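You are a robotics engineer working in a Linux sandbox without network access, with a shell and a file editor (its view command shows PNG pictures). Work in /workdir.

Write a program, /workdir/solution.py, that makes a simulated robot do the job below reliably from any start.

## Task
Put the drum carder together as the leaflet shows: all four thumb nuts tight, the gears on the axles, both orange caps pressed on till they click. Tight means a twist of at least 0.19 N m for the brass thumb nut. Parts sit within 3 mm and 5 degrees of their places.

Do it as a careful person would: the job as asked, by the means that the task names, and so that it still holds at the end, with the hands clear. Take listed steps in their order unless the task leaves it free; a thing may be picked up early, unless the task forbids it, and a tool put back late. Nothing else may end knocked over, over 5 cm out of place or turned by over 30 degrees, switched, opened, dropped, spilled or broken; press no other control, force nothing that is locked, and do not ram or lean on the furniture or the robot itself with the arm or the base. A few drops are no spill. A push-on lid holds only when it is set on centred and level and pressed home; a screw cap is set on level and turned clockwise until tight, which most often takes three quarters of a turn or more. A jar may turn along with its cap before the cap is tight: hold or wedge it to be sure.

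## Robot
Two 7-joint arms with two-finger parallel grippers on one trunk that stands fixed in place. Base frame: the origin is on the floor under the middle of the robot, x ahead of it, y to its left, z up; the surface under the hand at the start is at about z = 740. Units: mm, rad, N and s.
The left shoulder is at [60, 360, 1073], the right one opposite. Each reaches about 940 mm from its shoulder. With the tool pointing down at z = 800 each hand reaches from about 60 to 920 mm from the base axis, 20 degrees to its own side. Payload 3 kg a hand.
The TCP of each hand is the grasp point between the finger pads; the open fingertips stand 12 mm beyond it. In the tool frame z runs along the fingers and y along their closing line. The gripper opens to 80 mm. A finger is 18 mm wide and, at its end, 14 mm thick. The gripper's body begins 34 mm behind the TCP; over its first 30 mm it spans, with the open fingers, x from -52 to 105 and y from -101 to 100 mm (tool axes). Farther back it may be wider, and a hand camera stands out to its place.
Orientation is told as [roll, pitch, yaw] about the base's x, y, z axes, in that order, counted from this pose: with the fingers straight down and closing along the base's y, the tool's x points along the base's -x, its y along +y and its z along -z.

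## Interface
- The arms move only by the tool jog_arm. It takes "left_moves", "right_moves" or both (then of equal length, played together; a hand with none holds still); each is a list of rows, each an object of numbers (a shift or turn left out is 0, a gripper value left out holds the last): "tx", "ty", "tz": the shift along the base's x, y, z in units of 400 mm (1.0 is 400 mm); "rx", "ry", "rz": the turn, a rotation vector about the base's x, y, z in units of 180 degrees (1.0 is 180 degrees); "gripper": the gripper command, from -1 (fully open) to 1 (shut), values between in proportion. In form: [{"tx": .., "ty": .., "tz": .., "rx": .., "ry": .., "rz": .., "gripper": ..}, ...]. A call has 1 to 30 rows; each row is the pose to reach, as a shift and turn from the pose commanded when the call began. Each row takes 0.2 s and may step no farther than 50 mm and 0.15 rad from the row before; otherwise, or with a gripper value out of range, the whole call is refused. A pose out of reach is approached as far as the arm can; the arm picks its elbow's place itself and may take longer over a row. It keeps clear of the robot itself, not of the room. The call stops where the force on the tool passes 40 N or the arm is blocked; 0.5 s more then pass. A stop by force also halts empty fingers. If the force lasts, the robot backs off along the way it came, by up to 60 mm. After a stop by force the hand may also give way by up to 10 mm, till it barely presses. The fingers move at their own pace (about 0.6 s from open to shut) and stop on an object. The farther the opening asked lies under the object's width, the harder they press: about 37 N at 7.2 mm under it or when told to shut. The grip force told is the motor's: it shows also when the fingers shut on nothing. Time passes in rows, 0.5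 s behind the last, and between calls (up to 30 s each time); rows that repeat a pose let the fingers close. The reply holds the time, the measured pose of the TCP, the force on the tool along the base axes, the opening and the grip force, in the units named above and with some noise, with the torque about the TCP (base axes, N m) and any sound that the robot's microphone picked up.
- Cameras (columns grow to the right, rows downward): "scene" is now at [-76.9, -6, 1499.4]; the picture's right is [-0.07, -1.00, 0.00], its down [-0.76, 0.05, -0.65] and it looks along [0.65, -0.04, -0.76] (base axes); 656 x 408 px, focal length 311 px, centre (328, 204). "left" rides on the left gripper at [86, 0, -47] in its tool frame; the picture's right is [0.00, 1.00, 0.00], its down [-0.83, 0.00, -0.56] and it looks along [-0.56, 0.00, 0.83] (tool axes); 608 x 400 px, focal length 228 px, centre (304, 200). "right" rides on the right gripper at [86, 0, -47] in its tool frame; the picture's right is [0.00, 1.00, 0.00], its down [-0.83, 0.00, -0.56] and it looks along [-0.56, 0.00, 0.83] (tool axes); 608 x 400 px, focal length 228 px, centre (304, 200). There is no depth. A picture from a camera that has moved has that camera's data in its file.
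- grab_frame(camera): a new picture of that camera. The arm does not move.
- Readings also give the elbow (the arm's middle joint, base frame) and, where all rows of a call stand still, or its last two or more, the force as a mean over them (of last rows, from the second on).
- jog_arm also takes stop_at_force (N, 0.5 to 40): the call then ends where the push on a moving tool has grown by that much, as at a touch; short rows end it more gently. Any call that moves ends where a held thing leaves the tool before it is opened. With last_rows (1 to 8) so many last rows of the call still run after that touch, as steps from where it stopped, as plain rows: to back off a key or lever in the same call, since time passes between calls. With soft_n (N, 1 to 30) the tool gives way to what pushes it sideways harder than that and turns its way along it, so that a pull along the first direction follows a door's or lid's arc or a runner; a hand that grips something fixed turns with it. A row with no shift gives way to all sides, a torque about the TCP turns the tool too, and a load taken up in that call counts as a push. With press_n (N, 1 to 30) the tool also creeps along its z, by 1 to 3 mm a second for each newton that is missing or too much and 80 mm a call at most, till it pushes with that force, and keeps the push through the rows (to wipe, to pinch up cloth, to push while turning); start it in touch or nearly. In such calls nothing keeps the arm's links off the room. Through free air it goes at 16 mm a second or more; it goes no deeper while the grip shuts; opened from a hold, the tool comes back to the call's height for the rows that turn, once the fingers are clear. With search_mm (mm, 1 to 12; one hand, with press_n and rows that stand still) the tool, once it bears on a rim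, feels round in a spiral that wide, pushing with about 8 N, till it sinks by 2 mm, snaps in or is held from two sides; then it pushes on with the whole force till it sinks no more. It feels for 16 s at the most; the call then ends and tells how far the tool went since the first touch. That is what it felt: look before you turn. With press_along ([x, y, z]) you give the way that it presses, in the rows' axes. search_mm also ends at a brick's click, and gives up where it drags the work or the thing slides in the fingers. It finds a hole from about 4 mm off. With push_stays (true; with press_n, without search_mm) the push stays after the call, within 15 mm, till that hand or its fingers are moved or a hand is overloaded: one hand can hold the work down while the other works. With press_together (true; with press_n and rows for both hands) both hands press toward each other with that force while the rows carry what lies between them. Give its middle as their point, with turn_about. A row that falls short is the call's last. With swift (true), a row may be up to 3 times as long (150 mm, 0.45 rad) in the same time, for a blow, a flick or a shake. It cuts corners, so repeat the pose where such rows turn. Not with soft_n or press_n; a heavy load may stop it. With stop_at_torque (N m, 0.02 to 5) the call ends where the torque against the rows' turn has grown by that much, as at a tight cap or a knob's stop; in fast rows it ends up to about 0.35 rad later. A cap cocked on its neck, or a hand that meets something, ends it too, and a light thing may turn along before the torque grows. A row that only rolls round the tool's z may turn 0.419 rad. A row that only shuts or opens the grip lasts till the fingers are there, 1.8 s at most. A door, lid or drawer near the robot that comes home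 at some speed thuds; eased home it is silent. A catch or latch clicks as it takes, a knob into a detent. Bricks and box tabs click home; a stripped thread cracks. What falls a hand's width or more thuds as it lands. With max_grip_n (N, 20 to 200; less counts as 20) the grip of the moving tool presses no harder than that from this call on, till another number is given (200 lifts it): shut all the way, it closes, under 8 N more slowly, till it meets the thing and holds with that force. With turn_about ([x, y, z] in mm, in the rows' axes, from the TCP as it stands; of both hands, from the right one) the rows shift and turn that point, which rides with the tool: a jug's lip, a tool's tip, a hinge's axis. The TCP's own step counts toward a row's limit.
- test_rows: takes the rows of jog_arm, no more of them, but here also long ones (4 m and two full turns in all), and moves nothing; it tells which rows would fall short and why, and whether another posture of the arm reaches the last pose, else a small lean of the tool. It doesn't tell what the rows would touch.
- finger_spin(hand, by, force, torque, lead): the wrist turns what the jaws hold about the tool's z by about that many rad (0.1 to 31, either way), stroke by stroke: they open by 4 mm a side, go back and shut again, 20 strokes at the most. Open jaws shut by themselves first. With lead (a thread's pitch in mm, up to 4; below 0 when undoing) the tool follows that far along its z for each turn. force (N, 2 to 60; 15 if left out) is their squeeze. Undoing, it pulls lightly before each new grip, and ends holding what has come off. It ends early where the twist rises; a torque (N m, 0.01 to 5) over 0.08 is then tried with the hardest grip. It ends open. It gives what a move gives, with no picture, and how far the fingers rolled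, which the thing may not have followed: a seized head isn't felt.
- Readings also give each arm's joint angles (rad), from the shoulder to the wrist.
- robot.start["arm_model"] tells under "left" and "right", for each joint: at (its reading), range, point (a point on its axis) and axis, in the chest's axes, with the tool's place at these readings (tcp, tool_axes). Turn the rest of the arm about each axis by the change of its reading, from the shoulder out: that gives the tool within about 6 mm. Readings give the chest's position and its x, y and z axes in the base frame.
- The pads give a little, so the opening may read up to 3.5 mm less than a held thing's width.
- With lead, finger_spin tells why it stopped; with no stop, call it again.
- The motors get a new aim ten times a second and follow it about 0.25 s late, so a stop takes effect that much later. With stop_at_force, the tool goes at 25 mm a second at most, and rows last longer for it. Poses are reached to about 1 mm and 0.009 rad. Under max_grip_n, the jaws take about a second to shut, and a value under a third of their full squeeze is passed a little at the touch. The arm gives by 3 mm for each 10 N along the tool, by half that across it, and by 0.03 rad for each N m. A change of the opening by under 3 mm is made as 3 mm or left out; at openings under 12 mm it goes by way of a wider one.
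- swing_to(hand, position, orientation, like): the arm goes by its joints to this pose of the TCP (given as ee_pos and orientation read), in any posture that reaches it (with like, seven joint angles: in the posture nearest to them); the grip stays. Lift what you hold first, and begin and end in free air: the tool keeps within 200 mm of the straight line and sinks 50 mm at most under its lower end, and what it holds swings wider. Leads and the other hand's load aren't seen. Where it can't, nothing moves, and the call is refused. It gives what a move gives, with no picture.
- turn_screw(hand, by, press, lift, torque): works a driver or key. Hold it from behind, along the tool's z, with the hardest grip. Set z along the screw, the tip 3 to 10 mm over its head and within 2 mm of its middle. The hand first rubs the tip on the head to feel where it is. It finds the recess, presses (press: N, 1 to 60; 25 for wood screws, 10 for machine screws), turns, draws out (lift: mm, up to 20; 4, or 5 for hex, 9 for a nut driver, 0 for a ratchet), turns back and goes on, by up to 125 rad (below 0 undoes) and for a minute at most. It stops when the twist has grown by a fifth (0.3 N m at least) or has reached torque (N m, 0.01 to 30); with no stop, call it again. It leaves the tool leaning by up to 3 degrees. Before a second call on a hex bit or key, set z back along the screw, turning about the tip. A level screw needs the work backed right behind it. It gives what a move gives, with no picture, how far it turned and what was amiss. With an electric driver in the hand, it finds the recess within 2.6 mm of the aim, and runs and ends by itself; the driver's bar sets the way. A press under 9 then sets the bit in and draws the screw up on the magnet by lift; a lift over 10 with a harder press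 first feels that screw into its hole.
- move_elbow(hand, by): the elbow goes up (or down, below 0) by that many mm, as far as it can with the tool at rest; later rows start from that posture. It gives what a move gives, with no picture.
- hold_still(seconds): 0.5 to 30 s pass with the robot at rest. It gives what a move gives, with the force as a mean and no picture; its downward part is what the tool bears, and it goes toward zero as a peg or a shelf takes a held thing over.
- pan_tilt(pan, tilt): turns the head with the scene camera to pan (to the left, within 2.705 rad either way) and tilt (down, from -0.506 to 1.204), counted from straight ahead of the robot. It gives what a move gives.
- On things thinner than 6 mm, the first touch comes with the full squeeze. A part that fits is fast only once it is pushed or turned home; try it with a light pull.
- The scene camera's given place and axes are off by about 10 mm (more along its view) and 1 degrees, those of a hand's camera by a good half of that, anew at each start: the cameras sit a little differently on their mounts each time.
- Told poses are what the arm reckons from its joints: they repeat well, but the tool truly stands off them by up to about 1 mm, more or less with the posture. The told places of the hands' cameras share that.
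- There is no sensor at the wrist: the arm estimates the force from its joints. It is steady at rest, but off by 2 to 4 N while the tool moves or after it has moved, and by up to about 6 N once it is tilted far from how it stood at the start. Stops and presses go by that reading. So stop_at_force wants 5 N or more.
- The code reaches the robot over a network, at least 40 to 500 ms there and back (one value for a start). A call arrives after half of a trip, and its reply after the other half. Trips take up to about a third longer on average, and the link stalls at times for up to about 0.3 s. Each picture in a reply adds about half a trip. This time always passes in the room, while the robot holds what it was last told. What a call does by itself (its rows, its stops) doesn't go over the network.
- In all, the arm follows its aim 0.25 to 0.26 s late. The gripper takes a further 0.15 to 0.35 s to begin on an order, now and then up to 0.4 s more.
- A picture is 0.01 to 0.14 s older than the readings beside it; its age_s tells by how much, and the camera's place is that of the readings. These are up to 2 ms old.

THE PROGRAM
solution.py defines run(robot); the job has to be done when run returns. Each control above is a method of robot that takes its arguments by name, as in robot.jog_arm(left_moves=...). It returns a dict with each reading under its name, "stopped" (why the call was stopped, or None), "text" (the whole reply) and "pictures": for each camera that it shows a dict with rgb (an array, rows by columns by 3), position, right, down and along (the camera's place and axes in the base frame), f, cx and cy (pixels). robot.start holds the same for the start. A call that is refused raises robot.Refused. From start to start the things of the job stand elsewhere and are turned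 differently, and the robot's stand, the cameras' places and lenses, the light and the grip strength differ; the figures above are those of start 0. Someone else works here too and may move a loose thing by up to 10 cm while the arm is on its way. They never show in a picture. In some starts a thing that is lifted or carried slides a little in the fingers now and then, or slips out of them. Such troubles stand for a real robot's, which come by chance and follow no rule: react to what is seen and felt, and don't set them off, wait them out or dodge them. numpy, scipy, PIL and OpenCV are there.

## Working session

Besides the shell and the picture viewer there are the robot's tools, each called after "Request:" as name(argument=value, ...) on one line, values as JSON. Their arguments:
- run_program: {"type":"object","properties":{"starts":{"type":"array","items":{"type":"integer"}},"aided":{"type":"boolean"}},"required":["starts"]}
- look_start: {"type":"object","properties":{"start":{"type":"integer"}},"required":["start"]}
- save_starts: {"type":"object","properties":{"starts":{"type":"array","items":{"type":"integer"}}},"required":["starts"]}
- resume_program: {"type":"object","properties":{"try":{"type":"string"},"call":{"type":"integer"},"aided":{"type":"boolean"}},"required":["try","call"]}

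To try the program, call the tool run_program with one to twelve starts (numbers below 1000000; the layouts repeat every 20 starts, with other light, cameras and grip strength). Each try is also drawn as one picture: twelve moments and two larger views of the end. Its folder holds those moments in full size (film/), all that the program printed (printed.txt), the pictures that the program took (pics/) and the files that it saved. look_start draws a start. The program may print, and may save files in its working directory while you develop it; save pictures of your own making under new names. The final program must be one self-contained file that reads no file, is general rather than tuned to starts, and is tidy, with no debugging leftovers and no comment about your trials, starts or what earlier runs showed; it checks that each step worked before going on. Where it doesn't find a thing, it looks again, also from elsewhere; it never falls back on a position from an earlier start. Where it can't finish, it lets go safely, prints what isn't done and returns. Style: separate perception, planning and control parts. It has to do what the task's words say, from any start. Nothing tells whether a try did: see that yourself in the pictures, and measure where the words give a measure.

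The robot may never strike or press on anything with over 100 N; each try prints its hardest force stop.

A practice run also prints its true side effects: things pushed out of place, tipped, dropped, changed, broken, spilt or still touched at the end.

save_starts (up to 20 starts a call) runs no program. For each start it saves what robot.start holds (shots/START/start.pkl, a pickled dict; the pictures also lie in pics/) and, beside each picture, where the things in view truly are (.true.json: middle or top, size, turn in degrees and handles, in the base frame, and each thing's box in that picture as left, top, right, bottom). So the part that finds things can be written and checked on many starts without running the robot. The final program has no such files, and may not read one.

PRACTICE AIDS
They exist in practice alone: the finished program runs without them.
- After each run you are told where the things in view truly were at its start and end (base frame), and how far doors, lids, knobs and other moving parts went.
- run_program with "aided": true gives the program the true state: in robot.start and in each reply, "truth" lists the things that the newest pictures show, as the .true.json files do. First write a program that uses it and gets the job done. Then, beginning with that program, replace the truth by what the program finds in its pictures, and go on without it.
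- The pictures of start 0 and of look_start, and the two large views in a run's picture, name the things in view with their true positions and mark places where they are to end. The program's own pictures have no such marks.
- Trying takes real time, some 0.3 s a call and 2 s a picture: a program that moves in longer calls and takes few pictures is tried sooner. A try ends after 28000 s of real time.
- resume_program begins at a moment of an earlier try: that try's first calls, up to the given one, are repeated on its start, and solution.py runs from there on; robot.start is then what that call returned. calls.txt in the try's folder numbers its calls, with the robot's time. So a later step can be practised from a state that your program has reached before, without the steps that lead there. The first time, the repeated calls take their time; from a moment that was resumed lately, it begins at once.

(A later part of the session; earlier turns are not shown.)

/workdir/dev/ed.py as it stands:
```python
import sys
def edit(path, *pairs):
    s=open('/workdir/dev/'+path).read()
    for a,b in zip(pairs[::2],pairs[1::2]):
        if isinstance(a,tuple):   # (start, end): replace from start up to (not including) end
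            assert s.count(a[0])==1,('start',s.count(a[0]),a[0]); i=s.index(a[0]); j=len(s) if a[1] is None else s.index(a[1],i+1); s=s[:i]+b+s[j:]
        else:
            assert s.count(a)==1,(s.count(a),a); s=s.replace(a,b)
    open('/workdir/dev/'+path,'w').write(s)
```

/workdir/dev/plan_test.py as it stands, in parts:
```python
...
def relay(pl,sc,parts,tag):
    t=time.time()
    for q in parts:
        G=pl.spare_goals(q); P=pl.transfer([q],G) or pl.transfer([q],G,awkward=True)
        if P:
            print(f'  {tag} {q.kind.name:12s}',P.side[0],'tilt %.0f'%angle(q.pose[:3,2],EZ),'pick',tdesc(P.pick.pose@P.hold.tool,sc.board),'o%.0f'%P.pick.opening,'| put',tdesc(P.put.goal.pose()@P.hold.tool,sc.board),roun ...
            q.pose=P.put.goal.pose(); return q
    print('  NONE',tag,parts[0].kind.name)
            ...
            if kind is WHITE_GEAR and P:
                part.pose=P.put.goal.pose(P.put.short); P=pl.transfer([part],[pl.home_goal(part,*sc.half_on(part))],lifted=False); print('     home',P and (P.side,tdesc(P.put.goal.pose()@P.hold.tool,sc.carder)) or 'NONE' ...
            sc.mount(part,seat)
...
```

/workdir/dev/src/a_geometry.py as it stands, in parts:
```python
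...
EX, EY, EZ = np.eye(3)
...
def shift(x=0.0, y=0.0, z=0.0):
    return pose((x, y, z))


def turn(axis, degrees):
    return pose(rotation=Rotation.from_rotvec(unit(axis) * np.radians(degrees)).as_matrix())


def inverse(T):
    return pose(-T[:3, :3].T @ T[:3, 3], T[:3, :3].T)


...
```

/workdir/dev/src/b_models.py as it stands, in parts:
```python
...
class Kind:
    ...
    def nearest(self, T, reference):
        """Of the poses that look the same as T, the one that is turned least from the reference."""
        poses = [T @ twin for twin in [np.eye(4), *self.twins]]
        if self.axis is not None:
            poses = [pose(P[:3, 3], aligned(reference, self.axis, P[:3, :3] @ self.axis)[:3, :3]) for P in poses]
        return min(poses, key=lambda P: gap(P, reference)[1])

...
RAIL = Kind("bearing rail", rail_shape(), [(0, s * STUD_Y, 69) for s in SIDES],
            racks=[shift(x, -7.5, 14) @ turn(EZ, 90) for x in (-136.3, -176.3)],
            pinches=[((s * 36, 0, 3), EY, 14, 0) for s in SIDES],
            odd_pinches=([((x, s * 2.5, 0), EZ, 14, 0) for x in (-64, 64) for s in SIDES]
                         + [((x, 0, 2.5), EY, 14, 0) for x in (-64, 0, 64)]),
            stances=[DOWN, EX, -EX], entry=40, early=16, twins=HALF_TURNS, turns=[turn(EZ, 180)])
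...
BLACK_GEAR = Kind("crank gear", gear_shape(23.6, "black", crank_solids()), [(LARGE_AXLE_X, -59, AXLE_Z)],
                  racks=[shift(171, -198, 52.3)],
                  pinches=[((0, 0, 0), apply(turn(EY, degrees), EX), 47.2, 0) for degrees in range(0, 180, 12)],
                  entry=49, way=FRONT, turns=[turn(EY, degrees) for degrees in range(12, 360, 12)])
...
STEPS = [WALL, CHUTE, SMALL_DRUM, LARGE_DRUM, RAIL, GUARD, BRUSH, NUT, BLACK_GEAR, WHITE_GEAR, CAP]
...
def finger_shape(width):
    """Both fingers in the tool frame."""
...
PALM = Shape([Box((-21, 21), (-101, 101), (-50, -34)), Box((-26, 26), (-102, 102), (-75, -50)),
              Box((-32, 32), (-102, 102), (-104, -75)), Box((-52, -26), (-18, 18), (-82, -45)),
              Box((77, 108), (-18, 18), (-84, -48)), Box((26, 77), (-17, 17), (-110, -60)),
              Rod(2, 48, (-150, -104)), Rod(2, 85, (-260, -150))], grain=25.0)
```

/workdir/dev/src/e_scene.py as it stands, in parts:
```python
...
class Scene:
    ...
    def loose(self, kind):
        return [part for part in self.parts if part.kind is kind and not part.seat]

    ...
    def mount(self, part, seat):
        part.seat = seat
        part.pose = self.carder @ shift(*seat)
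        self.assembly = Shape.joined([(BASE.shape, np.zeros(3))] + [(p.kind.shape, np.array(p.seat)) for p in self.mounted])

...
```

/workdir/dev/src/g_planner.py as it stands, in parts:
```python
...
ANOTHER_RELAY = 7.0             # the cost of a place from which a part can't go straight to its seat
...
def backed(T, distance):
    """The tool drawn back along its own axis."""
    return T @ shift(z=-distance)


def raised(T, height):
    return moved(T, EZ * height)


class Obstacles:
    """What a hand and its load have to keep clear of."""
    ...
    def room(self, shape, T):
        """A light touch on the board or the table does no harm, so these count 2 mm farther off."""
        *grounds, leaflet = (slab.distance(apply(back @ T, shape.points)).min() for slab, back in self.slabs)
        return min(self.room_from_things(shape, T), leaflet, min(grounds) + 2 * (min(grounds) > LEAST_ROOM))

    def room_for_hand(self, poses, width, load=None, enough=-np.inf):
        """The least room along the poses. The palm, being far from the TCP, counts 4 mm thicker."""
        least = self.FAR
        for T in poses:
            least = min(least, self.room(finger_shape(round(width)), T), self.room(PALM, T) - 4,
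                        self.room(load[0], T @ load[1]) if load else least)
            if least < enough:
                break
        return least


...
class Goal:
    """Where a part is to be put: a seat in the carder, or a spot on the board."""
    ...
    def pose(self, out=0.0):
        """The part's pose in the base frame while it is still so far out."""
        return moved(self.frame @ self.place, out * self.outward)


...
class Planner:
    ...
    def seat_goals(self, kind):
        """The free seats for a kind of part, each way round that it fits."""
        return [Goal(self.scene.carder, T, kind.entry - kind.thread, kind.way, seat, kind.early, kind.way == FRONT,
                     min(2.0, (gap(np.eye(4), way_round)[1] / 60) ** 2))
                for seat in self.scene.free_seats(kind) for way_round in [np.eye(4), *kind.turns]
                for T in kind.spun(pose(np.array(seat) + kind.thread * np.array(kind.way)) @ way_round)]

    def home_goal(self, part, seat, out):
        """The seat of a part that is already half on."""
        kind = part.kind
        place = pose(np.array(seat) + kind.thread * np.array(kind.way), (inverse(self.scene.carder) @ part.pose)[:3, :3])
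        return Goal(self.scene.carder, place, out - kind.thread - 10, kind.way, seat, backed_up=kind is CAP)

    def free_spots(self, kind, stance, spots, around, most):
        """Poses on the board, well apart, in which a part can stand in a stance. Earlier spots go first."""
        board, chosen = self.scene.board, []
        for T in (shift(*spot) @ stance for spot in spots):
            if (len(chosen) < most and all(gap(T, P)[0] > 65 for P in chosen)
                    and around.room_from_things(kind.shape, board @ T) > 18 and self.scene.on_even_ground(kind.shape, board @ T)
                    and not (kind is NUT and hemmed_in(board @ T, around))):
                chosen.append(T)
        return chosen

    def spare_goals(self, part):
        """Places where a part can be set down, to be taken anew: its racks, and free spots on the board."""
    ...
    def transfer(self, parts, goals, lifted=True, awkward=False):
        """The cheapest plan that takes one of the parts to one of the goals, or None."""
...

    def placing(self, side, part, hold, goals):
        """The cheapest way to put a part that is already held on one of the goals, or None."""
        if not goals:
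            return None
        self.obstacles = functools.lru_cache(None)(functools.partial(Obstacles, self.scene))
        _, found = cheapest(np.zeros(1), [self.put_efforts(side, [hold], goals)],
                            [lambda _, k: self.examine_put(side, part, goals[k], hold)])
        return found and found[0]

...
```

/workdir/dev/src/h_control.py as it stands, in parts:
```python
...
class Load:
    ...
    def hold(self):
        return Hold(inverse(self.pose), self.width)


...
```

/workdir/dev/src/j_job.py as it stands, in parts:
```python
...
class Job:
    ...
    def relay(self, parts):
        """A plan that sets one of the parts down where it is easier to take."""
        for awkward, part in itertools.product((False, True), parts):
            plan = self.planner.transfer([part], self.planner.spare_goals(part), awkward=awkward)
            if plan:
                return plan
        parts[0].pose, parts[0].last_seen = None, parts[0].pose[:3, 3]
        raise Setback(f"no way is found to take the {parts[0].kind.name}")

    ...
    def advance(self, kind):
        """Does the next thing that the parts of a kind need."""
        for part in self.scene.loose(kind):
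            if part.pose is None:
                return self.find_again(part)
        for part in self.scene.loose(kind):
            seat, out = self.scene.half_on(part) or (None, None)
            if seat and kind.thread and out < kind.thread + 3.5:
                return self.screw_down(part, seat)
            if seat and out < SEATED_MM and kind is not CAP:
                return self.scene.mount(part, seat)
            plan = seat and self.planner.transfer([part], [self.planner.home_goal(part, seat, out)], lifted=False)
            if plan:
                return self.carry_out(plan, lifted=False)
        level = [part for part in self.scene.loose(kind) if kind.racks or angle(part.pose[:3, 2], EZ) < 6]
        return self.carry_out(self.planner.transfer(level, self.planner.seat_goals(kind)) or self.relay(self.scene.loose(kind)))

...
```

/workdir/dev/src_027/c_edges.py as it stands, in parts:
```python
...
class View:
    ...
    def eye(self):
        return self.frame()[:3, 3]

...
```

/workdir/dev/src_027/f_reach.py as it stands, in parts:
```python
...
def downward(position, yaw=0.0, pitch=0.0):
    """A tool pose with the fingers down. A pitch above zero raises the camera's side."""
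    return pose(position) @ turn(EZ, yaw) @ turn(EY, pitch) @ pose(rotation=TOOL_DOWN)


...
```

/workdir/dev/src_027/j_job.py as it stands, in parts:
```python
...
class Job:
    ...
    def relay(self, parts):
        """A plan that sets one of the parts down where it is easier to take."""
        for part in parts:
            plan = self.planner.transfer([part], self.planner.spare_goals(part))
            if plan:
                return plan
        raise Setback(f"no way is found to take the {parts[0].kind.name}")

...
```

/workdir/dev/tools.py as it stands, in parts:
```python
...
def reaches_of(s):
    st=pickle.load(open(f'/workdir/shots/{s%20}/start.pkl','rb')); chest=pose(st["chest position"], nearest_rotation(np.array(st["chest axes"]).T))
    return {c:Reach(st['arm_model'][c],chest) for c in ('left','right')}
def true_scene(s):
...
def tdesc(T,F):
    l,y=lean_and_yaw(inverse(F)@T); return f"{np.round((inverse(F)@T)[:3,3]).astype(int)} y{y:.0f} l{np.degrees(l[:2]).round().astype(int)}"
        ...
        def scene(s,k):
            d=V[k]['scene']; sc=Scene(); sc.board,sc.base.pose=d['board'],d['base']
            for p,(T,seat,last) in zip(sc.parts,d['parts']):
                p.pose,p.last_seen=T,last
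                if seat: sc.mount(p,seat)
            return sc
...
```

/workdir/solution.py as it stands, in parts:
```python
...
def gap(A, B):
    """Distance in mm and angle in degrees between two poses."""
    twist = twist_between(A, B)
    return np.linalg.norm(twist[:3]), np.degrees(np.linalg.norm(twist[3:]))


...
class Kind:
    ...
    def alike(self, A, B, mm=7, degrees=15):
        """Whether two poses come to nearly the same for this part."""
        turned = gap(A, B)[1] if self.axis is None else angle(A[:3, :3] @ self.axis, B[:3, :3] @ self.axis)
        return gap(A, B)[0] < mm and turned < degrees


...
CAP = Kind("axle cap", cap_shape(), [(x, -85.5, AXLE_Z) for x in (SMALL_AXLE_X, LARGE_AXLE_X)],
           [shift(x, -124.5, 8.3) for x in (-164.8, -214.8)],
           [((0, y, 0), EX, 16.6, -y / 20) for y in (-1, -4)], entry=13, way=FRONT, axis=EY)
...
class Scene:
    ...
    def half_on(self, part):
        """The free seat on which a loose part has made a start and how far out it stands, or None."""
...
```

```bash
cd /workdir; grep -c . /tmp/p1.txt /tmp/p2.txt; grep -h "NONE\|Error\|start\|early\|relay" /tmp/p1.txt /tmp/p2.txt | cut -c1-170; sed -n 1,28p /tmp/p1.txt | cut -c1-150
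```

```text
/tmp/p1.txt:263
/tmp/p2.txt:239
start 0 [ 650.8  -125.13]
  early thumb nut    l tilt 0 pick [ 136 -121   15] y-113 l[ 5 -2] o41 | put [ -70 -220   15] y60 l[-4  2] 4.9
  NONE relay bearing rail
  bearing rail NONE 13.6
  relay thumb nut    r tilt 11 pick [ -57 -287    9] y90 l[1 0] o41 | put [-245 -249   15] y100 l[-10  -2] 4.8
  relay thumb nut    r tilt 13 pick [-131 -285   12] y90 l[8 0] o41 | put [-246 -250   18] y-160 l[ 2 -5] 3.6
start 1 [650.8  -25.13]
  early thumb nut    l tilt 0 pick [  65 -141   15] y-63 l[-13  -7] o34 | put [ -71 -219   15] y-60 l[-13  -7] 8.4
  early thumb nut    l tilt 0 pick [  19 -152   15] y-19 l[-3 -9] o41 | put [ -36 -189   15] y-60 l[-9 -5] 6.2
  NONE relay bearing rail
  bearing rail NONE 8.7
start 2 [600.8  -75.13]
  NONE relay bearing rail
  bearing rail NONE 11.8
  relay thumb nut    r tilt 13 pick [ -73 -285   12] y-90 l[8 0] o41 | put [-244 -250   18] y-160 l[-2  5] 3.3
start 3 [650.8   74.87]
  early thumb nut    r tilt 0 pick [ 145 -142   15] y-81 l[-10  -2] o41 | put [ -69 -190   15] y-160 l[-3  9] 7.4
  NONE relay bearing rail
  bearing rail NONE 8.3
start 4 [600.8   24.87]
  early thumb nut    l tilt 0 pick [  99 -142   15] y-68 l[-14  -6] o41 | put [-246 -249   15] y-60 l[-13  -7] 8.0
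  relay feed chute   r tilt 9 pick [-210 -296   39] y-145 l[3 8] o66 | put [ -70 -139   42] y90 l[10  0] 2.8
  NONE relay bearing rail
  bearing rail NONE 12.1
  relay thumb nut    r tilt 50 pick [ -63 -287   14] y-90 l[25  0] o34 | put [-242 -252   17] y140 l[16 19] 4.7
  relay thumb nut    r tilt 44 pick [-112 -285   11] y-90 l[29  0] o41 | put [-209 -249   15] y-160 l[-5 14] 5.1
start 5 [600.8  -75.13]
  early thumb nut    l tilt 0 pick [ 145 -123   15] y-116 l[ 4 -2] o41 | put [ -70 -250   15] y60 l[-4  2] 4.4
  relay feed chute   r tilt 10 pick [-186 -299   39] y-161 l[10  0] o66 | put [-245 -258   42] y-90 l[0 0] 1.2
  NONE relay bearing rail
  bearing rail NONE 11.0
start 6 [700.8  -25.13]
  early thumb nut    r tilt 0 pick [ 124 -138   15] y-98 l[-5  1] o41 | put [ -70 -249   15] y-100 l[-5  1] 4.5
  early thumb nut    l tilt 0 pick [  49 -138   15] y-100 l[-10   2] o41 | put [ -71 -189   15] y-60 l[-9 -5] 7.1
  NONE relay bearing rail
  bearing rail NONE 6.4
  NONE relay crank gear
  crank gear NONE 29.4
start 7 [650.8  -75.13]
  NONE relay bearing rail
  bearing rail NONE 11.6
  relay thumb nut    r tilt 12 pick [ -77 -286    9] y-90 l[22  0] o41 | put [-244 -251   15] y-60 l[9 5] 7.7
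start 8 [ 600.8  -125.13]
  early thumb nut    l tilt 0 pick [  83 -152   17] y-80 l[-20  -3] o41 | put [-246 -247   17] y-80 l[-20  -3] 17.4
  NONE relay bearing rail
  bearing rail NONE 14.7
  relay thumb nut    r tilt 37 pick [-119 -286   10] y-90 l[22  0] o41 | put [-244 -249   15] y-120 l[-13   7] 4.8
start 9 [650.8  -75.13]
  early thumb nut    l tilt 0 pick [ 108 -122   15] y-108 l[-5  2] o41 | put [-245 -219   15] y-80 l[-5 -1] 4.7
  relay feed chute   l tilt 52 pick [-251 -314   36] y56 l[ 27 -18] o66 | put [-239 -154   42] y45 l[-14  14] 1.5
  NONE relay bearing rail
  bearing rail NONE 11.8
  relay thumb nut    r tilt 41 pick [ -52 -286   11] y-90 l[26  0] o41 | put [-244 -249   15] y-140 l[-10  11] 5.0
  relay thumb nut    r tilt 44 pick [-121 -285   11] y-90 l[29  0] o41 | put [-244 -249   15] y-140 l[-10  11] 5.3
start 10 [600.8  -25.13]
  early thumb nut    r tilt 0 pick [ 139 -147   15] y95 l[-5  0] o41 | put [ -70 -250   15] y-160 l[ 2 -5] 5.3
  relay feed chute   r tilt 10 pick [-182 -300   38] y-168 l[11 -5] o66 | put [-239 -226   42] y-45 l[4 4] 4.7
  NONE relay bearing rail
  bearing rail NONE 17.3
start 11 [650.8   24.87]
  early thumb nut    r tilt 0 pick [ -16 -194   15] y135 l[-4 -4] o41 | put [ -70 -250   15] y-160 l[ 2 -5] 4.0
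  early thumb nut    r tilt 0 pick [  90 -128   15] y-69 l[0 0] o41 | put [ -70 -190   15] y120 l[0 0] 4.9
  NONE relay bearing rail
  bearing rail NONE 7.2
start 12 [600.8  -25.13]
  early thumb nut    l tilt 0 pick [ -10 -175   15] y114 l[-5 -2] o41 | put [ 210 -100   15] y-60 l[4 2] 4.6
  NONE relay bearing rail
  bearing rail NONE 8.9
start 13 [700.8  -25.13]
  early thumb nut    r tilt 0 pick [  73 -128   15] y-56 l[-4 -3] o41 | put [ -70 -250   15] y-120 l[-4  2] 4.8
  relay feed chute   l tilt 52 pick [-229 -320   36] y-93 l[37 -2] o66 | put [-254 -190   42] y0 l[  0 -15] 1.3
  NONE relay bearing rail
  bearing rail NONE 6.5
  NONE relay crank gear
  crank gear NONE 26.6
start 14 [ 650.8  -125.13]
  early thumb nut    r tilt 0 pick [  -6 -219   15] y167 l[-1 -5] o41 | put [-245 -191   15] y-100 l[ 5 -1] 3.4
  early thumb nut    l tilt 0 pick [  38 -155   17] y-41 l[-16 -19] o41 | put [ -68 -133   17] y120 l[22 12] 19.4
  NONE relay bearing rail
  bearing rail NONE 10.5
start 15 [600.8  -25.13]
  early thumb nut    r tilt 0 pick [ 155 -124   15] y-75 l[-5 -1] o41 | put [ -70 -220   15] y-40 l[-3 -4] 4.4
  NONE relay bearing rail
  bearing rail NONE 13.0
start 16 [600.8  -75.13]
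  early thumb nut    r tilt 0 pick [   0 -240   15] y-176 l[ 0 -5] o41 | put [ -70 -220   15] y140 l[-3 -4] 4.0
  early thumb nut    l tilt 0 pick [ 151 -146   20] y77 l[0 0] o41 | put [ 210 -100   20] y100 l[0 0] 48.1
  early thumb nut    r tilt 0 pick [  67 -147   18] y-83 l[-15  -2] o41 | put [ -69 -162   18] y120 l[13  7] 17.2
  NONE relay bearing rail
  bearing rail NONE 14.2
  relay thumb nut    r tilt 38 pick [ -57 -285   10] y-90 l[23  0] o41 | put [-244 -249   15] y-140 l[-10  11] 5.3
start 17 [700.8  -75.13]
  NONE early thumb nut
  early thumb nut    l tilt 0 pick [ -10 -174   15] y107 l[-5 -1] o41 | put [-245 -249   15] y100 l[-5 -1] 4.3
  relay side wall    l tilt 0 pick [-268   -8   58] y90 l[5 0] o30 | put [ -35 -190   55] y-45 l[-4 -4] 3.3
  NONE relay bearing rail
  bearing rail NONE 7.0
  relay thumb nut    r tilt 38 pick [ -43 -286   10] y-90 l[23  0] o41 | put [-209 -249   15] y-160 l[-5 14] 5.0
  NONE relay crank gear
  crank gear NONE 19.0
start 18 [ 650.8  -125.13]
  early thumb nut    l tilt 0 pick [  83 -148   15] y-82 l[-15  -2] o41 | put [ -71 -249   15] y-60 l[-13  -7] 9.6
  early thumb nut    l tilt 0 pick [  31 -153   17] y75 l[-19   5] o41 | put [-244 -187   17] y80 l[-20   3] 18.2
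  NONE relay bearing rail
  bearing rail NONE 9.9
  relay thumb nut    r tilt 11 pick [-130 -286    9] y-90 l[6 0] o41 | put [-245 -250   15] y-160 l[-2  5] 4.9
start 0 [ 650.8  -125.13]
  early thumb nut    l tilt 0 pick [ 136 -121   15] y-113 l[ 5 -2] o41 | put [ -70 -220   15] y60 l[-4  2] 4.9
  side wall    l pick [-268   -7   58] y90 l[-5  0] o30 | put [  0 -34  55] y-0 l[0 5] short 0.0 bs None gc 0.0 1.9
  side wall    r pick [-222   -8   58] y-90 l[10  0] o30 | put [-1 34 55] y-180 l[  0 -10] short 0.0 bs None gc 0.0 0.2
  feed chute   l pick [-271 -198   42] y0 l[  0 -10] o66 | put [-111    0   42] y0 l[  0 -10] short 0.0 bs None gc 0.0 1.7
  small drum   r pick [ 261 -148   36] y-90 l[-5  0] o56 | put [-51   1  62] y-90 l[-5  0] short 0.0 bs None gc 0.0 1.1
  large drum   r pick [232  35  78] y180 l[0 0] o66 | put [18  0 84] y180 l[0 0] short 0.0 bs None gc 0.0 0.1
  bearing rail r pick [-176  -47   25] y-90 l[25  0] o23 | put [-40 -34  80] y180 l[  0 -25] short 12.0 bs None gc 0.0 2.5
  NONE relay bearing rail
  bearing rail NONE 13.6
  drum guard   r pick [-186 -163   20] y90 l[0 0] o30 | put [-76  36  90] y90 l[0 0] short 2.0 bs None gc 0.0 2.4
  brush bar    r pick [-118 -162   18] y-90 l[0 0] o30 | put [76 36 87] y-90 l[0 0] short 4.0 bs None gc 0.0 1.6
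  thumb nut    r pick [-209 -311    8] y-72 l[0 0] o41 | put [-76 -34 108] y60 l[0 0] short 0.0 bs None gc 0.0 0.1
     spin ('left', '[-76 -34 106] y-0 l[0 0]')
  thumb nut    r pick [ -70 -220   15] y150 l[0 0] o41 | put [-76  34 108] y50 l[0 0] short 0.0 bs None gc 0.0 0.1
     spin ('right', '[-76  34 106] y150 l[0 0]')
  relay thumb nut    r tilt 11 pick [ -57 -287    9] y90 l[1 0] o41 | put [-245 -249   15] y100 l[-10  -2] 4.8
  thumb nut    r pick [-245 -250   15] y100 l[0 0] o41 | put [ 76 -34 108] y50 l[0 0] short 0.0 bs None gc 0.0 5.0
     spin ('right', '[ 76 -34 106] y150 l[0 0]')
  relay thumb nut    r tilt 13 pick [-131 -285   12] y90 l[8 0] o41 | put [-246 -250   18] y-160 l[ 2 -5] 3.6
  thumb nut    r pick [-245 -250   15] y-160 l[0 0] o41 | put [ 76  34 108] y40 l[0 0] short 0.0 bs None gc 0.0 3.7
     spin ('right', '[ 76  34 106] y180 l[0 0]')
  crank gear   l pick [ 172 -201   57] y-93 l[30 11] o63 | put [ 17 -62  62] y-87 l[ 30 -11] short 0.0 bs 12 gc 0.2 11.8
  white gear   l pick [  71 -198   95] y-0 l[0 0] o26 | put [-72 -59  93] y0 l[  0 -30] short 20.0 bs 12 gc 0.0 2.1
     home ('left', '[-51 -59  94] y0 l[0 0]')
  axle cap     l pick [-165 -131   16] y-90 l[20  0] o33 | put [-51 -92  64] y-90 l[20  0] short 0.0 bs 0 gc 0.0 1.1
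  axle cap     l pick [-215 -132   16] y-90 l[25  0] o33 | put [ 18 -93  64] y-90 l[25  0] short 0.0 bs 12 gc 0.0 0.6
start 1 [650.8  -25.13]
```

```bash
cd /workdir; cat > /tmp/t.py <<'EOF'
exec(open('dev/tools.py').read())
s=0; sc=true_scene(s); pl=Planner(sc,reaches_of(s))
for kind in STEPS[:4]:
    for p,seat in zip(sc.loose(kind),kind.seats): sc.mount(p,seat)
r0,r1=sc.loose(RAIL); sc.mount(r1,RAIL.seats[0])
print(inverse(sc.board)@r0.pose)
ob=Obstacles(sc); ob2=Obstacles(sc,r0)
for y in (-36,-45,-55,-64,-72,36,45,55,64,72):
    out=[]
    for lean in range(0,65,10):
        best=[]
        for yaw in (90,-90):
            T=sc.board@shift(-136.3,-7.5+y,17)@turn(EX,lean*(1 if y<0 else -1))@downward((0,0,0),yaw)@shift(z=-6)
            f=min(ob.room(finger_shape(23),backed(T,d)) for d in (0,10,25,50)); p=min(ob.room(PALM,backed(T,d)) for d in (0,10,25,50)); q=min(ob2.room(PALM,raised(T,d)) for d in (12,30,60))
            best.append((min(f,p-4,q-4),f,p,q))
        out.append('%d: %4.1f/%5.1f/%5.1f'%(lean,*max(best)[1:]))
    print(y,*out)
EOF
OMP_NUM_THREADS=1 python /tmp/t.py; grep -h "PLAN bearing" runs/027*/log.txt | cut -c1-160
```

```text
[[   0.    -1.     0.  -136.3]
 [   1.     0.     0.    -7.5]
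 [   0.     0.     1.    14. ]
 [   0.     0.     0.     1. ]]
-36 0:  4.0/-14.0/-12.0 10:  2.6/-11.4/ -9.5 20:  2.0/ -2.2/ -2.5 30:  0.7/ -1.9/ -1.9 40:  0.5/ -1.9/ -1.9 50:  1.2/ -1.9/ -1.9 60:  1.7/ -2.5/ -1.9
-45 0:  4.0/-14.0/-12.0 10:  3.2/ -3.4/ -3.4 20:  2.2/ -1.9/ -1.5 30:  0.9/ -1.9/ -1.9 40:  0.1/ -1.9/ -1.9 50:  0.9/ -1.9/ -1.9 60: -0.4/ -2.5/ -1.2
-55 0:  4.0/ -6.4/ -6.4 10:  4.5/ -1.9/ -0.9 20:  4.5/ -1.9/ -0.9 30:  4.5/ -1.9/ -0.9 40:  4.5/ -1.9/ -0.9 50:  4.5/ -0.5/ -0.9 60:  4.5/ -6.0/  0.5
-64 0:  4.5/ -1.9/ -0.9 10:  4.5/ -1.9/ -0.9 20:  4.5/ -1.9/ -0.9 30:  4.5/ -1.9/ -0.9 40:  4.5/ -1.0/ -0.9 50:  4.5/  1.4/  1.2 60:  4.5/ -6.7/ -0.1
-72 0:  4.5/ -1.9/ -0.9 10:  4.5/ -1.9/ -0.9 20:  4.5/ -1.9/ -0.9 30:  4.5/ -1.5/ -0.9 40:  4.5/  5.6/  0.2 50:  4.5/ -3.8/  5.5 60:  4.5/ -6.7/ -4.1
36 0: -3.7/-14.0/-12.0 10: -0.9/-14.5/-12.0 20:  1.3/ -9.4/ -9.2 30:  1.2/-13.6/ -7.6 40:  2.0/-39.5/-39.4 50:  2.3/-40.0/-39.6 60: -0.8/-39.9/-39.4
45 0:  2.0/-14.0/-12.0 10:  2.9/-13.4/-10.6 20:  1.5/ -6.4/ -5.7 30:  0.8/-21.4/-15.4 40:  0.9/-39.9/-39.4 50: -0.5/-39.7/-39.9 60:  0.3/-40.0/-39.9
55 0:  4.0/-14.0/-12.0 10:  4.5/ -6.9/ -5.8 20:  4.5/ -1.7/  0.2 30:  4.5/-30.1/-24.1 40:  4.5/-38.8/-39.6 50:  3.9/-39.9/-39.9 60: -0.1/-39.9/-39.3
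64 0:  4.5/-12.4/-12.0 10:  4.5/ -1.0/  1.0 20:  4.5/ -9.5/ -3.5 30:  4.5/-37.9/-31.9 40:  4.5/-39.8/-39.2 50:  4.5/-39.9/-39.9 60: -7.9/-40.0/-39.9
72 0:  4.5/ -4.4/ -4.4 10:  4.5/  6.7/  8.9 20:  4.5/-16.4/-10.4 30:  4.5/-37.3/-38.8 40:  4.5/-39.8/-39.6 50: -1.4/-39.7/-40.0 60: -14.8/-39.9/-39.9
  294.2 #202  PLAN bearing rail right pick [-176  -90   21] y-90 l[5 0] o30 | put [-81 -34  75] y180 l[ 0 -5] short 2.0 bs None seat 
  396.5 #264  PLAN bearing rail right pick [-178  -87   19] y-90 l[5 0] o23 | put [-81  34  75] y180 l[ 0 -5] short 2.0 bs None seat 
  484.9 #316  PLAN bearing rail right pick [ 99  33 115] y180 l[2 0] o30 | put [77 34 83] y-180 l[ 1 -1] short 0.0 bs None seat HOME
  506.7 #337  PLAN bearing rail right pick [-136  -93   23] y-90 l[35  0] o30 | put [-84 -34  77] y-180 l[  0 -35] short 0.0 bs None seat 
  546.2 #362  PLAN bearing rail left pick [-177  -89   19] y90 l[5 0] o30 | put [-81 -34  75] y0 l[ 0 -5] short 2.0 bs None seat 
  573.9 #376  PLAN bearing rail left pick [-177  -85   20] y-90 l[0 0] o30 | put [ 78 -34  75] y-0 l[0 0] short 0.0 bs None seat 
  630.9 #409  PLAN bearing rail left pick [-137  -93   21] y-90 l[35  0] o30 | put [-84  34  77] y-180 l[  0 -35] short 0.0 bs None seat 
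  408.6 #251  PLAN bearing rail left pick [-178  -89   20] y90 l[5 0] o30 | put [-81 -34  75] y-0 l[ 0 -5] short 2.0 bs None seat 
  431.9 #264  PLAN bearing rail left pick [-138   70   23] y90 l[0 0] o30 | put [ 78 -34  78] y-0 l[0 0] short 0.0 bs None seat 
  480.2 #297  PLAN bearing rail left pick [-178   73   20] y90 l[-5  0] o30 | put [-81  34  75] y-180 l[ 0 -5] short 2.0 bs None seat 
  527.0 #331  PLAN bearing rail right pick [87 38 98] y-176 l[-3 -1] o30 | put [78 34 76] y180 l[-3 -1] short 0.0 bs None seat HOME
```

```bash
cd /workdir; python - <<'EOF'
import sys; sys.path.insert(0,'dev')
from ed import edit
edit('src/b_models.py', "[((x, 0, 2.5), EY, 14, 0) for x in (-64, 0, 64)]", "[((x, 0, 2.5), EY, 14, 0) for x in (-78, -64, 0, 64, 78)]")
EOF
grep -h "^start\|crank gear  \|white gear  \|home" /tmp/p1.txt /tmp/p2.txt | cut -c1-130 | head -70; cat > /tmp/t.py <<'EOF'
exec(open('dev/tools.py').read())
s=6; sc=true_scene(s); pl=Planner(sc,reaches_of(s))
for kind in STEPS[:8]:
    for p,seat in zip(sc.loose(kind),kind.seats): sc.mount(p,seat)
g=sc.loose(BLACK_GEAR)[0]
f=Planner.examine_put; seen=[]
def ex(self,side,part,goal,hold):
    r=f(self,side,part,goal,hold); around=self.obstacles(part,foreseen=False)
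    way_in = [goal.pose(d) @ hold.tool for d in np.linspace(0, goal.entry + 12, 6)]; way_down = [raised(way_in[-1], d) for d in (0, 15, 30, 50, 75)]
    m=lambda P,sh,L=np.eye(4): min(around.room(sh,T@L) for T in P)
    v=(m(way_in,PALM),m(way_in,finger_shape(47)),m(way_down,PALM),m(way_down,finger_shape(47)),m(way_down,part.kind.shape,inverse(hold.tool)))
    seen.append((min(v),side,tdesc(way_in[0],sc.carder),np.round(v,1),'gc %.1f'%goal.cost, np.round(m([goal.pose(d) @ hold.tool for d in (0,15,30,45,52)],PALM),1)))
    return r
Planner.examine_put=ex
print(pl.transfer([g],pl.seat_goals(BLACK_GEAR)), len(seen))
for x in sorted(seen,key=lambda x:-x[0])[:8]: print(*x)
EOF
OMP_NUM_THREADS=1 python /tmp/t.py
```

```text
start 0 [ 650.8  -125.13]
  crank gear   l pick [ 172 -201   57] y-93 l[30 11] o63 | put [ 17 -62  62] y-87 l[ 30 -11] short 0.0 bs 12 gc 0.2 11.8
  white gear   l pick [  71 -198   95] y-0 l[0 0] o26 | put [-72 -59  93] y0 l[  0 -30] short 20.0 bs 12 gc 0.0 2.1
     home ('left', '[-51 -59  94] y0 l[0 0]')
start 1 [650.8  -25.13]
  crank gear   r pick [ 173 -202   60] y-93 l[30 11] o63 | put [ 16 -63  64] y-87 l[ 30 -11] short 0.0 bs 12 gc 0.2 2.5
  white gear   l pick [  71 -198   95] y-0 l[0 0] o26 | put [-72 -59  93] y0 l[  0 -30] short 20.0 bs 12 gc 0.0 1.8
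     home ('left', '[-51 -59  94] y0 l[0 0]')
start 2 [600.8  -75.13]
  crank gear   l pick [ 172 -201   57] y-93 l[30 11] o63 | put [ 17 -62  62] y-87 l[ 30 -11] short 0.0 bs 12 gc 0.2 2.7
  white gear   r pick [  71 -198   95] y180 l[0 0] o26 | put [-72 -59  93] y-180 l[  0 -30] short 20.0 bs 12 gc 0.0 1.8
     home ('left', '[-51 -59  94] y0 l[0 0]')
start 3 [650.8   74.87]
  crank gear   r pick [ 173 -202   60] y-93 l[30 11] o63 | put [ 16 -63  64] y-87 l[ 30 -11] short 0.0 bs 12 gc 0.2 3.0
  white gear   l pick [  71 -198   95] y-0 l[0 0] o26 | put [-72 -59  93] y0 l[  0 -30] short 20.0 bs 12 gc 0.0 2.4
     home ('left', '[-51 -59  94] y0 l[0 0]')
start 4 [600.8   24.87]
  crank gear   r pick [ 173 -202   60] y-93 l[30 11] o63 | put [ 16 -63  64] y-87 l[ 30 -11] short 0.0 bs 12 gc 0.2 3.2
  white gear   l pick [  71 -198   95] y-0 l[0 0] o26 | put [-72 -59  93] y0 l[  0 -30] short 20.0 bs 12 gc 0.0 2.4
     home ('left', '[-51 -59  94] y0 l[0 0]')
start 5 [600.8  -75.13]
  crank gear   l pick [ 172 -201   57] y-93 l[30 11] o63 | put [ 17 -62  62] y-87 l[ 30 -11] short 0.0 bs 12 gc 0.2 3.9
  white gear   r pick [  71 -198   95] y180 l[0 0] o26 | put [-72 -59  93] y-180 l[  0 -30] short 20.0 bs 12 gc 0.0 2.5
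     home ('left', '[-51 -59  94] y0 l[0 0]')
start 6 [700.8  -25.13]
  white gear   l pick [  71 -198   95] y-0 l[0 0] o26 | put [-72 -59  93] y0 l[  0 -30] short 20.0 bs 12 gc 0.0 1.8
     home ('left', '[-51 -59  94] y0 l[0 0]')
start 7 [650.8  -75.13]
  crank gear   l pick [ 173 -201   57] y-97 l[31 22] o63 | put [ 17 -62  62] y-87 l[ 30 -11] short 0.0 bs 12 gc 0.4 4.3
  white gear   l pick [  71 -198   95] y-0 l[0 0] o26 | put [-72 -59  93] y0 l[  0 -30] short 20.0 bs 12 gc 0.0 1.9
     home ('left', '[-51 -59  94] y0 l[0 0]')
start 8 [ 600.8  -125.13]
  crank gear   l pick [ 172 -201   57] y-93 l[30 11] o63 | put [ 17 -62  62] y-87 l[ 30 -11] short 0.0 bs 12 gc 0.2 3.6
  white gear   l pick [  71 -198   95] y-0 l[0 0] o26 | put [-72 -59  93] y0 l[  0 -30] short 20.0 bs 12 gc 0.0 2.1
     home ('left', '[-51 -59  94] y0 l[0 0]')
start 9 [650.8  -75.13]
  crank gear   l pick [ 173 -201   57] y-97 l[31 22] o63 | put [ 17 -62  62] y-87 l[ 30 -11] short 0.0 bs 12 gc 0.4 5.0
  white gear   l pick [  71 -198   95] y-0 l[0 0] o26 | put [-72 -59  93] y0 l[  0 -30] short 20.0 bs 12 gc 0.0 2.1
     home ('left', '[-51 -59  94] y0 l[0 0]')
start 10 [600.8  -25.13]
  crank gear   r pick [ 173 -202   60] y-93 l[30 11] o63 | put [ 16 -63  64] y-87 l[ 30 -11] short 0.0 bs 12 gc 0.2 10.8
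  white gear   l pick [  71 -198   95] y-0 l[0 0] o26 | put [-72 -59  93] y0 l[  0 -30] short 20.0 bs 12 gc 0.0 2.4
     home ('left', '[-51 -59  94] y0 l[0 0]')
start 11 [650.8   24.87]
  crank gear   r pick [ 173 -202   60] y-93 l[30 11] o63 | put [ 16 -63  64] y-87 l[ 30 -11] short 0.0 bs 12 gc 0.2 2.1
  white gear   l pick [  71 -198   95] y-0 l[0 0] o26 | put [-72 -59  93] y0 l[  0 -30] short 20.0 bs 12 gc 0.0 1.9
     home ('left', '[-51 -59  94] y0 l[0 0]')
start 12 [600.8  -25.13]
  crank gear   r pick [ 173 -202   60] y-93 l[30 11] o63 | put [ 16 -63  64] y-87 l[ 30 -11] short 0.0 bs 12 gc 0.2 2.7
  white gear   l pick [  71 -198   95] y-0 l[0 0] o26 | put [-72 -59  93] y0 l[  0 -30] short 20.0 bs 12 gc 0.0 2.3
     home ('left', '[-51 -59  94] y0 l[0 0]')
start 13 [700.8  -25.13]
  white gear   l pick [  71 -198   95] y-0 l[0 0] o26 | put [-72 -59  93] y0 l[  0 -30] short 20.0 bs 12 gc 0.0 1.4
     home ('left', '[-51 -59  94] y0 l[0 0]')
start 14 [ 650.8  -125.13]
  crank gear   l pick [ 172 -201   57] y-93 l[30 11] o63 | put [ 17 -62  62] y-87 l[ 30 -11] short 0.0 bs 12 gc 0.2 3.6
  white gear   l pick [  71 -198   95] y-0 l[0 0] o26 | put [-72 -59  93] y0 l[  0 -30] short 20.0 bs 12 gc 0.0 1.6
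     home ('left', '[-51 -59  94] y0 l[0 0]')
start 15 [600.8  -25.13]
  crank gear   r pick [ 173 -202   60] y-93 l[30 11] o63 | put [ 16 -63  64] y-87 l[ 30 -11] short 0.0 bs 12 gc 0.2 3.0
  white gear   l pick [  71 -198   95] y-0 l[0 0] o26 | put [-72 -59  93] y0 l[  0 -30] short 20.0 bs 12 gc 0.0 2.6
     home ('left', '[-51 -59  94] y0 l[0 0]')
start 16 [600.8  -75.13]
  crank gear   l pick [ 172 -201   57] y-93 l[30 11] o63 | put [ 17 -62  62] y-87 l[ 30 -11] short 0.0 bs 12 gc 0.2 3.4
  white gear   r pick [  71 -198   95] y180 l[0 0] o26 | put [-72 -59  93] y-180 l[  0 -30] short 20.0 bs 12 gc 0.0 1.8
     home ('left', '[-51 -59  94] y0 l[0 0]')
start 17 [700.8  -75.13]
  white gear   l pick [  71 -198   95] y-0 l[0 0] o26 | put [-72 -59  93] y0 l[  0 -30] short 20.0 bs 12 gc 0.0 1.3
     home ('left', '[-51 -59  94] y0 l[0 0]')
start 18 [ 650.8  -125.13]
None 768
3.6216742789335545 left [ 20 -60  59] y-97 l[21 34] [ 3.6  6.5  3.6 21.7 12.3] gc 0.2 4.2
3.621674278933461 left [ 21 -61  61] y-97 l[21 34] [ 3.6  7.5  3.6 23.3 12.3] gc 0.2 6.3
3.621674278933461 left [ 23 -62  63] y-97 l[21 34] [ 3.6  8.3  3.6 24.9 12.3] gc 0.2 8.2
3.621674278933461 left [ 23 -62  63] y-97 l[21 34] [ 3.6  8.3  3.6 24.9 12.3] gc 0.0 8.2
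3.4717353428750886 left [ 18 -63  64] y-90 l[30  0] [ 3.5  8.6  3.5 27.9 12.3] gc 0.0 10.1
3.4717353428750886 left [ 18 -63  64] y-90 l[30  0] [ 3.5  8.6  3.5 27.9 12.3] gc 0.2 10.1
2.683730850069724 left [ 23 -61  63] y-95 l[16 35] [ 2.7  8.4  8.4 24.6 12.3] gc 0.2 2.7
2.683730850069724 left [ 23 -61  63] y-95 l[16 35] [ 2.7  8.4  8.4 24.6 12.3] gc 0.0 2.7
```

```bash
cd /workdir; python - <<'EOF'
import sys; sys.path.insert(0,'dev')
from ed import edit
edit('src/g_planner.py', 'counts 4 mm thicker', 'counts a little thicker', 'self.room(PALM, T) - 4', 'self.room(PALM, T) - 2.5')
EOF
export OMP_NUM_THREADS=1; (python dev/plan_test.py 6 17 > /tmp/p1.txt 2>&1 & python dev/plan_test.py 13 0 > /tmp/p2.txt 2>&1; wait); grep -h "NONE\|Error\|start\|early\|rail\|crank\|wall" /tmp/p1.txt /tmp/p2.txt | cut -c1-170
```

```text
start 6 [700.8  -25.13]
  early thumb nut    r tilt 0 pick [ 123 -138   15] y102 l[0 0] o41 | put [ -70 -250   15] y180 l[0 0] 5.2
  early thumb nut    r tilt 0 pick [  49 -139   15] y-100 l[-5  1] o41 | put [ -70 -190   15] y-140 l[-3  4] 6.5
  side wall    l pick [-222   -7   58] y90 l[-5  0] o30 | put [  0 -34  55] y-0 l[0 5] short 0.0 bs None gc 0.0 1.6
  side wall    l pick [-268  -35   63] y90 l[15  0] o30 | put [-27  34  60] y0 l[  0 -15] short 0.0 bs None gc 0.0 0.2
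  bearing rail l pick [-176  -46   25] y90 l[20  0] o23 | put [-39 -34  80] y-0 l[  0 -20] short 12.0 bs None gc 0.0 2.5
  relay bearing rail r tilt 0 pick [-136  -91   23] y-90 l[40  0] o30 | put [   0 -243   16] y-90 l[40  0] 8.2
  bearing rail r pick [   0 -125   16] y90 l[10  0] o30 | put [-35  34  78] y180 l[ 0 10] short 12.0 bs None gc 2.0 9.7
  crank gear   l pick [ 173 -202   60] y-93 l[30 11] o63 | put [ 18 -63  64] y-90 l[30  0] short 0.0 bs 12 gc 0.0 10.3
start 17 [700.8  -75.13]
  early thumb nut    l tilt 0 pick [ 169 -151   20] y74 l[0 0] o41 | put [-246 -245   20] y100 l[0 0] 56.3
  early thumb nut    r tilt 0 pick [ -10 -174   15] y117 l[0 0] o41 | put [ -70 -190   15] y120 l[0 0] 3.9
  side wall    l pick [-222  -33   58] y90 l[5 0] o30 | put [-25 -34  55] y-0 l[ 0 -5] short 0.0 bs None gc 0.0 0.2
  relay side wall    l tilt 0 pick [-268   -8   58] y90 l[5 0] o30 | put [ 140 -100   55] y-0 l[ 0 -5] 2.4
  side wall    r pick [ 140 -100   55] y180 l[ 0 -5] o30 | put [ 0 34 55] y180 l[ 0 -5] short 0.0 bs None gc 0.0 2.5
  bearing rail l pick [-176  -46   25] y90 l[20  0] o23 | put [-39 -34  80] y-0 l[  0 -20] short 12.0 bs None gc 0.0 1.5
  relay bearing rail r tilt 0 pick [-136  -91   23] y-90 l[40  0] o30 | put [-176  -91   23] y-90 l[40  0] 5.0
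  bearing rail NONE 6.3
  crank gear   l pick [ 173 -202   60] y-93 l[30 11] o63 | put [ 18 -63  64] y-90 l[30  0] short 0.0 bs 12 gc 0.0 1.4
start 13 [700.8  -25.13]
  early thumb nut    r tilt 0 pick [  73 -128   15] y-56 l[-4 -3] o41 | put [ -70 -250   15] y-120 l[-4  2] 5.0
  side wall    l pick [-222   -7   58] y90 l[-5  0] o30 | put [  0 -34  55] y-0 l[0 5] short 0.0 bs None gc 0.0 1.6
  side wall    l pick [-268  -35   63] y90 l[15  0] o30 | put [-27  34  60] y0 l[  0 -15] short 0.0 bs None gc 0.0 0.3
  bearing rail l pick [-176  -46   25] y-90 l[15  0] o23 | put [-38 -34  80] y-180 l[  0 -15] short 12.0 bs None gc 0.0 2.0
  relay bearing rail r tilt 0 pick [-136  -91   23] y-90 l[40  0] o30 | put [   0 -243   16] y-90 l[40  0] 9.2
  bearing rail r pick [   0 -125   16] y90 l[10  0] o30 | put [-35  34  78] y180 l[ 0 10] short 12.0 bs None gc 2.0 11.0
  crank gear   l pick [ 173 -202   60] y-93 l[30 11] o63 | put [ 18 -63  64] y-90 l[30  0] short 0.0 bs 12 gc 0.0 6.6
start 0 [ 650.8  -125.13]
  early thumb nut    l tilt 0 pick [ 136 -121   15] y-113 l[ 5 -2] o41 | put [ -70 -220   15] y60 l[-4  2] 4.2
  side wall    l pick [-268   -7   58] y90 l[-5  0] o30 | put [  0 -34  55] y-0 l[0 5] short 0.0 bs None gc 0.0 0.3
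  side wall    r pick [-222   -8   58] y-90 l[15  0] o30 | put [-1 34 55] y-180 l[  0 -15] short 0.0 bs None gc 0.0 0.1
  bearing rail r pick [-176  -47   25] y-90 l[25  0] o23 | put [-40 -34  80] y180 l[  0 -25] short 12.0 bs None gc 0.0 2.1
  relay bearing rail r tilt 0 pick [-136  -91   23] y-90 l[40  0] o30 | put [-176  -91   23] y-90 l[40  0] 9.3
  bearing rail r pick [-176  -45   25] y-90 l[10  0] o23 | put [-37  34  80] y-180 l[  0 -10] short 12.0 bs None gc 0.0 12.8
  crank gear   l pick [ 173 -202   60] y-93 l[30 11] o63 | put [ 18 -63  64] y-90 l[30  0] short 0.0 bs 12 gc 0.0 1.4
```

```bash
cd /workdir; python - <<'EOF'
import sys; sys.path.insert(0,'dev')
from ed import edit
edit('src/g_planner.py',
'min(2.0, (gap(np.eye(4), way_round)[1] / 60) ** 2))', 'min(2.0, (gap(np.eye(4), kind.nearest(way_round, np.eye(4)))[1] / 60) ** 2))',
('    def home_goal(self', '    def free_spots'), '',
'    def placing(self', '''    def homing(self, part, seat, out):
        """A plan that takes a part that is already half on and pushes it the rest of the way, or None."""
        kind = part.kind
        place = pose(np.array(seat) + kind.thread * np.array(kind.way), (inverse(self.scene.carder) @ part.pose)[:3, :3])
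        goals = [Goal(self.scene.carder, place, out - kind.thread - 10, kind.way, seat, backed_up=kind is CAP)]
        return self.transfer([part], goals, lifted=False) or self.transfer([part], goals, lifted=False, awkward=True)

    def leads_on(self, part, goal):
        """Whether a part could be taken from a spare goal straight to a seat."""
        now, part.pose = part.pose, goal.pose()
        plan = self.transfer([part], self.seat_goals(part.kind))
        part.pose = now
        return plan is not None

    def relay(self, part):
        """A plan that sets a part down where it is easier to take, or None."""
        goals, awkward = self.spare_goals(part), False
        for _ in range(5):
            plan = None if awkward else self.transfer([part], goals)
            if plan is None:
                plan, awkward = self.transfer([part], goals, awkward=True), True
            if plan is None or plan.put.goal.cost >= ANOTHER_RELAY or self.leads_on(part, plan.put.goal):
                break
            for goal in goals:
                goal.cost += ANOTHER_RELAY * part.kind.alike(goal.place, plan.put.goal.place)
        return plan

    def placing(self''')
edit('src/j_job.py',
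('        for awkward, part in itertools', '        parts[0].pose, parts[0].last_seen'), '''        for part in parts:
            plan = self.planner.relay(part)
            if plan:
                return plan
''',
'self.planner.transfer([part], [self.planner.home_goal(part, seat, out)], lifted=False)', 'self.planner.homing(part, seat, out)')
edit('plan_test.py', "G=pl.spare_goals(q); P=pl.transfer([q],G) or pl.transfer([q],G,awkward=True)", "P=pl.relay(q)",
"pl.transfer([part],[pl.home_goal(part,*sc.half_on(part))],lifted=False)", "pl.homing(part,*sc.half_on(part))")
EOF
export OMP_NUM_THREADS=1; (python dev/plan_test.py 17 > /tmp/p1.txt 2>&1 & python dev/plan_test.py 13 > /tmp/p2.txt 2>&1; wait); grep -h "NONE\|Error\|start\|early\|rail\|crank\|wall\|line" /tmp/p1.txt /tmp/p2.txt | cut -c1-170; sh dev/build.sh; python -m pyflakes solution.py 2>/dev/null | head
```

```text
start 17 [700.8  -75.13]
  early thumb nut    l tilt 0 pick [ 169 -151   20] y74 l[0 0] o41 | put [-246 -245   20] y100 l[0 0] 53.7
  early thumb nut    r tilt 0 pick [ -10 -174   15] y117 l[0 0] o41 | put [ -70 -190   15] y120 l[0 0] 4.1
  side wall    l pick [-222  -33   58] y90 l[5 0] o30 | put [-25 -34  55] y-0 l[ 0 -5] short 0.0 bs None gc 0.0 1.3
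  relay side wall    l tilt 0 pick [-268   -8   58] y90 l[5 0] o30 | put [ 140 -100   55] y-0 l[ 0 -5] 2.4
  side wall    r pick [ 140 -100   55] y180 l[ 0 -5] o30 | put [ 0 34 55] y180 l[ 0 -5] short 0.0 bs None gc 0.0 2.5
  bearing rail l pick [-176  -46   25] y90 l[20  0] o23 | put [-39 -34  80] y-0 l[  0 -20] short 12.0 bs None gc 0.0 2.1
  relay bearing rail l tilt 0 pick [-136  -91   23] y-90 l[40  0] o30 | put [-251 -184  171] y-45 l[-35 -35] 13.0
  bearing rail NONE 13.5
  crank gear   l pick [ 173 -202   60] y-93 l[30 11] o63 | put [ 18 -63  64] y-90 l[30  0] short 0.0 bs 12 gc 0.0 8.0
start 13 [700.8  -25.13]
  early thumb nut    r tilt 0 pick [  73 -128   15] y-56 l[-4 -3] o41 | put [ -70 -250   15] y-120 l[-4  2] 4.6
  side wall    l pick [-222   -7   58] y90 l[-5  0] o30 | put [  0 -34  55] y-0 l[0 5] short 0.0 bs None gc 0.0 1.3
  side wall    l pick [-268  -35   63] y90 l[15  0] o30 | put [-27  34  60] y0 l[  0 -15] short 0.0 bs None gc 0.0 0.2
  bearing rail l pick [-176  -46   25] y90 l[15  0] o23 | put [-38 -34  80] y0 l[  0 -15] short 12.0 bs None gc 0.0 2.4
  relay bearing rail r tilt 0 pick [-136  -91   23] y-90 l[40  0] o30 | put [   0 -243   16] y-90 l[40  0] 9.2
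  bearing rail r pick [   0 -125   16] y90 l[10  0] o30 | put [-35  34  78] y180 l[ 0 10] short 12.0 bs None gc 0.0 10.9
  crank gear   l pick [ 173 -202   60] y-93 l[30 11] o63 | put [ 18 -63  64] y-90 l[30  0] short 0.0 bs 12 gc 0.0 8.1
```

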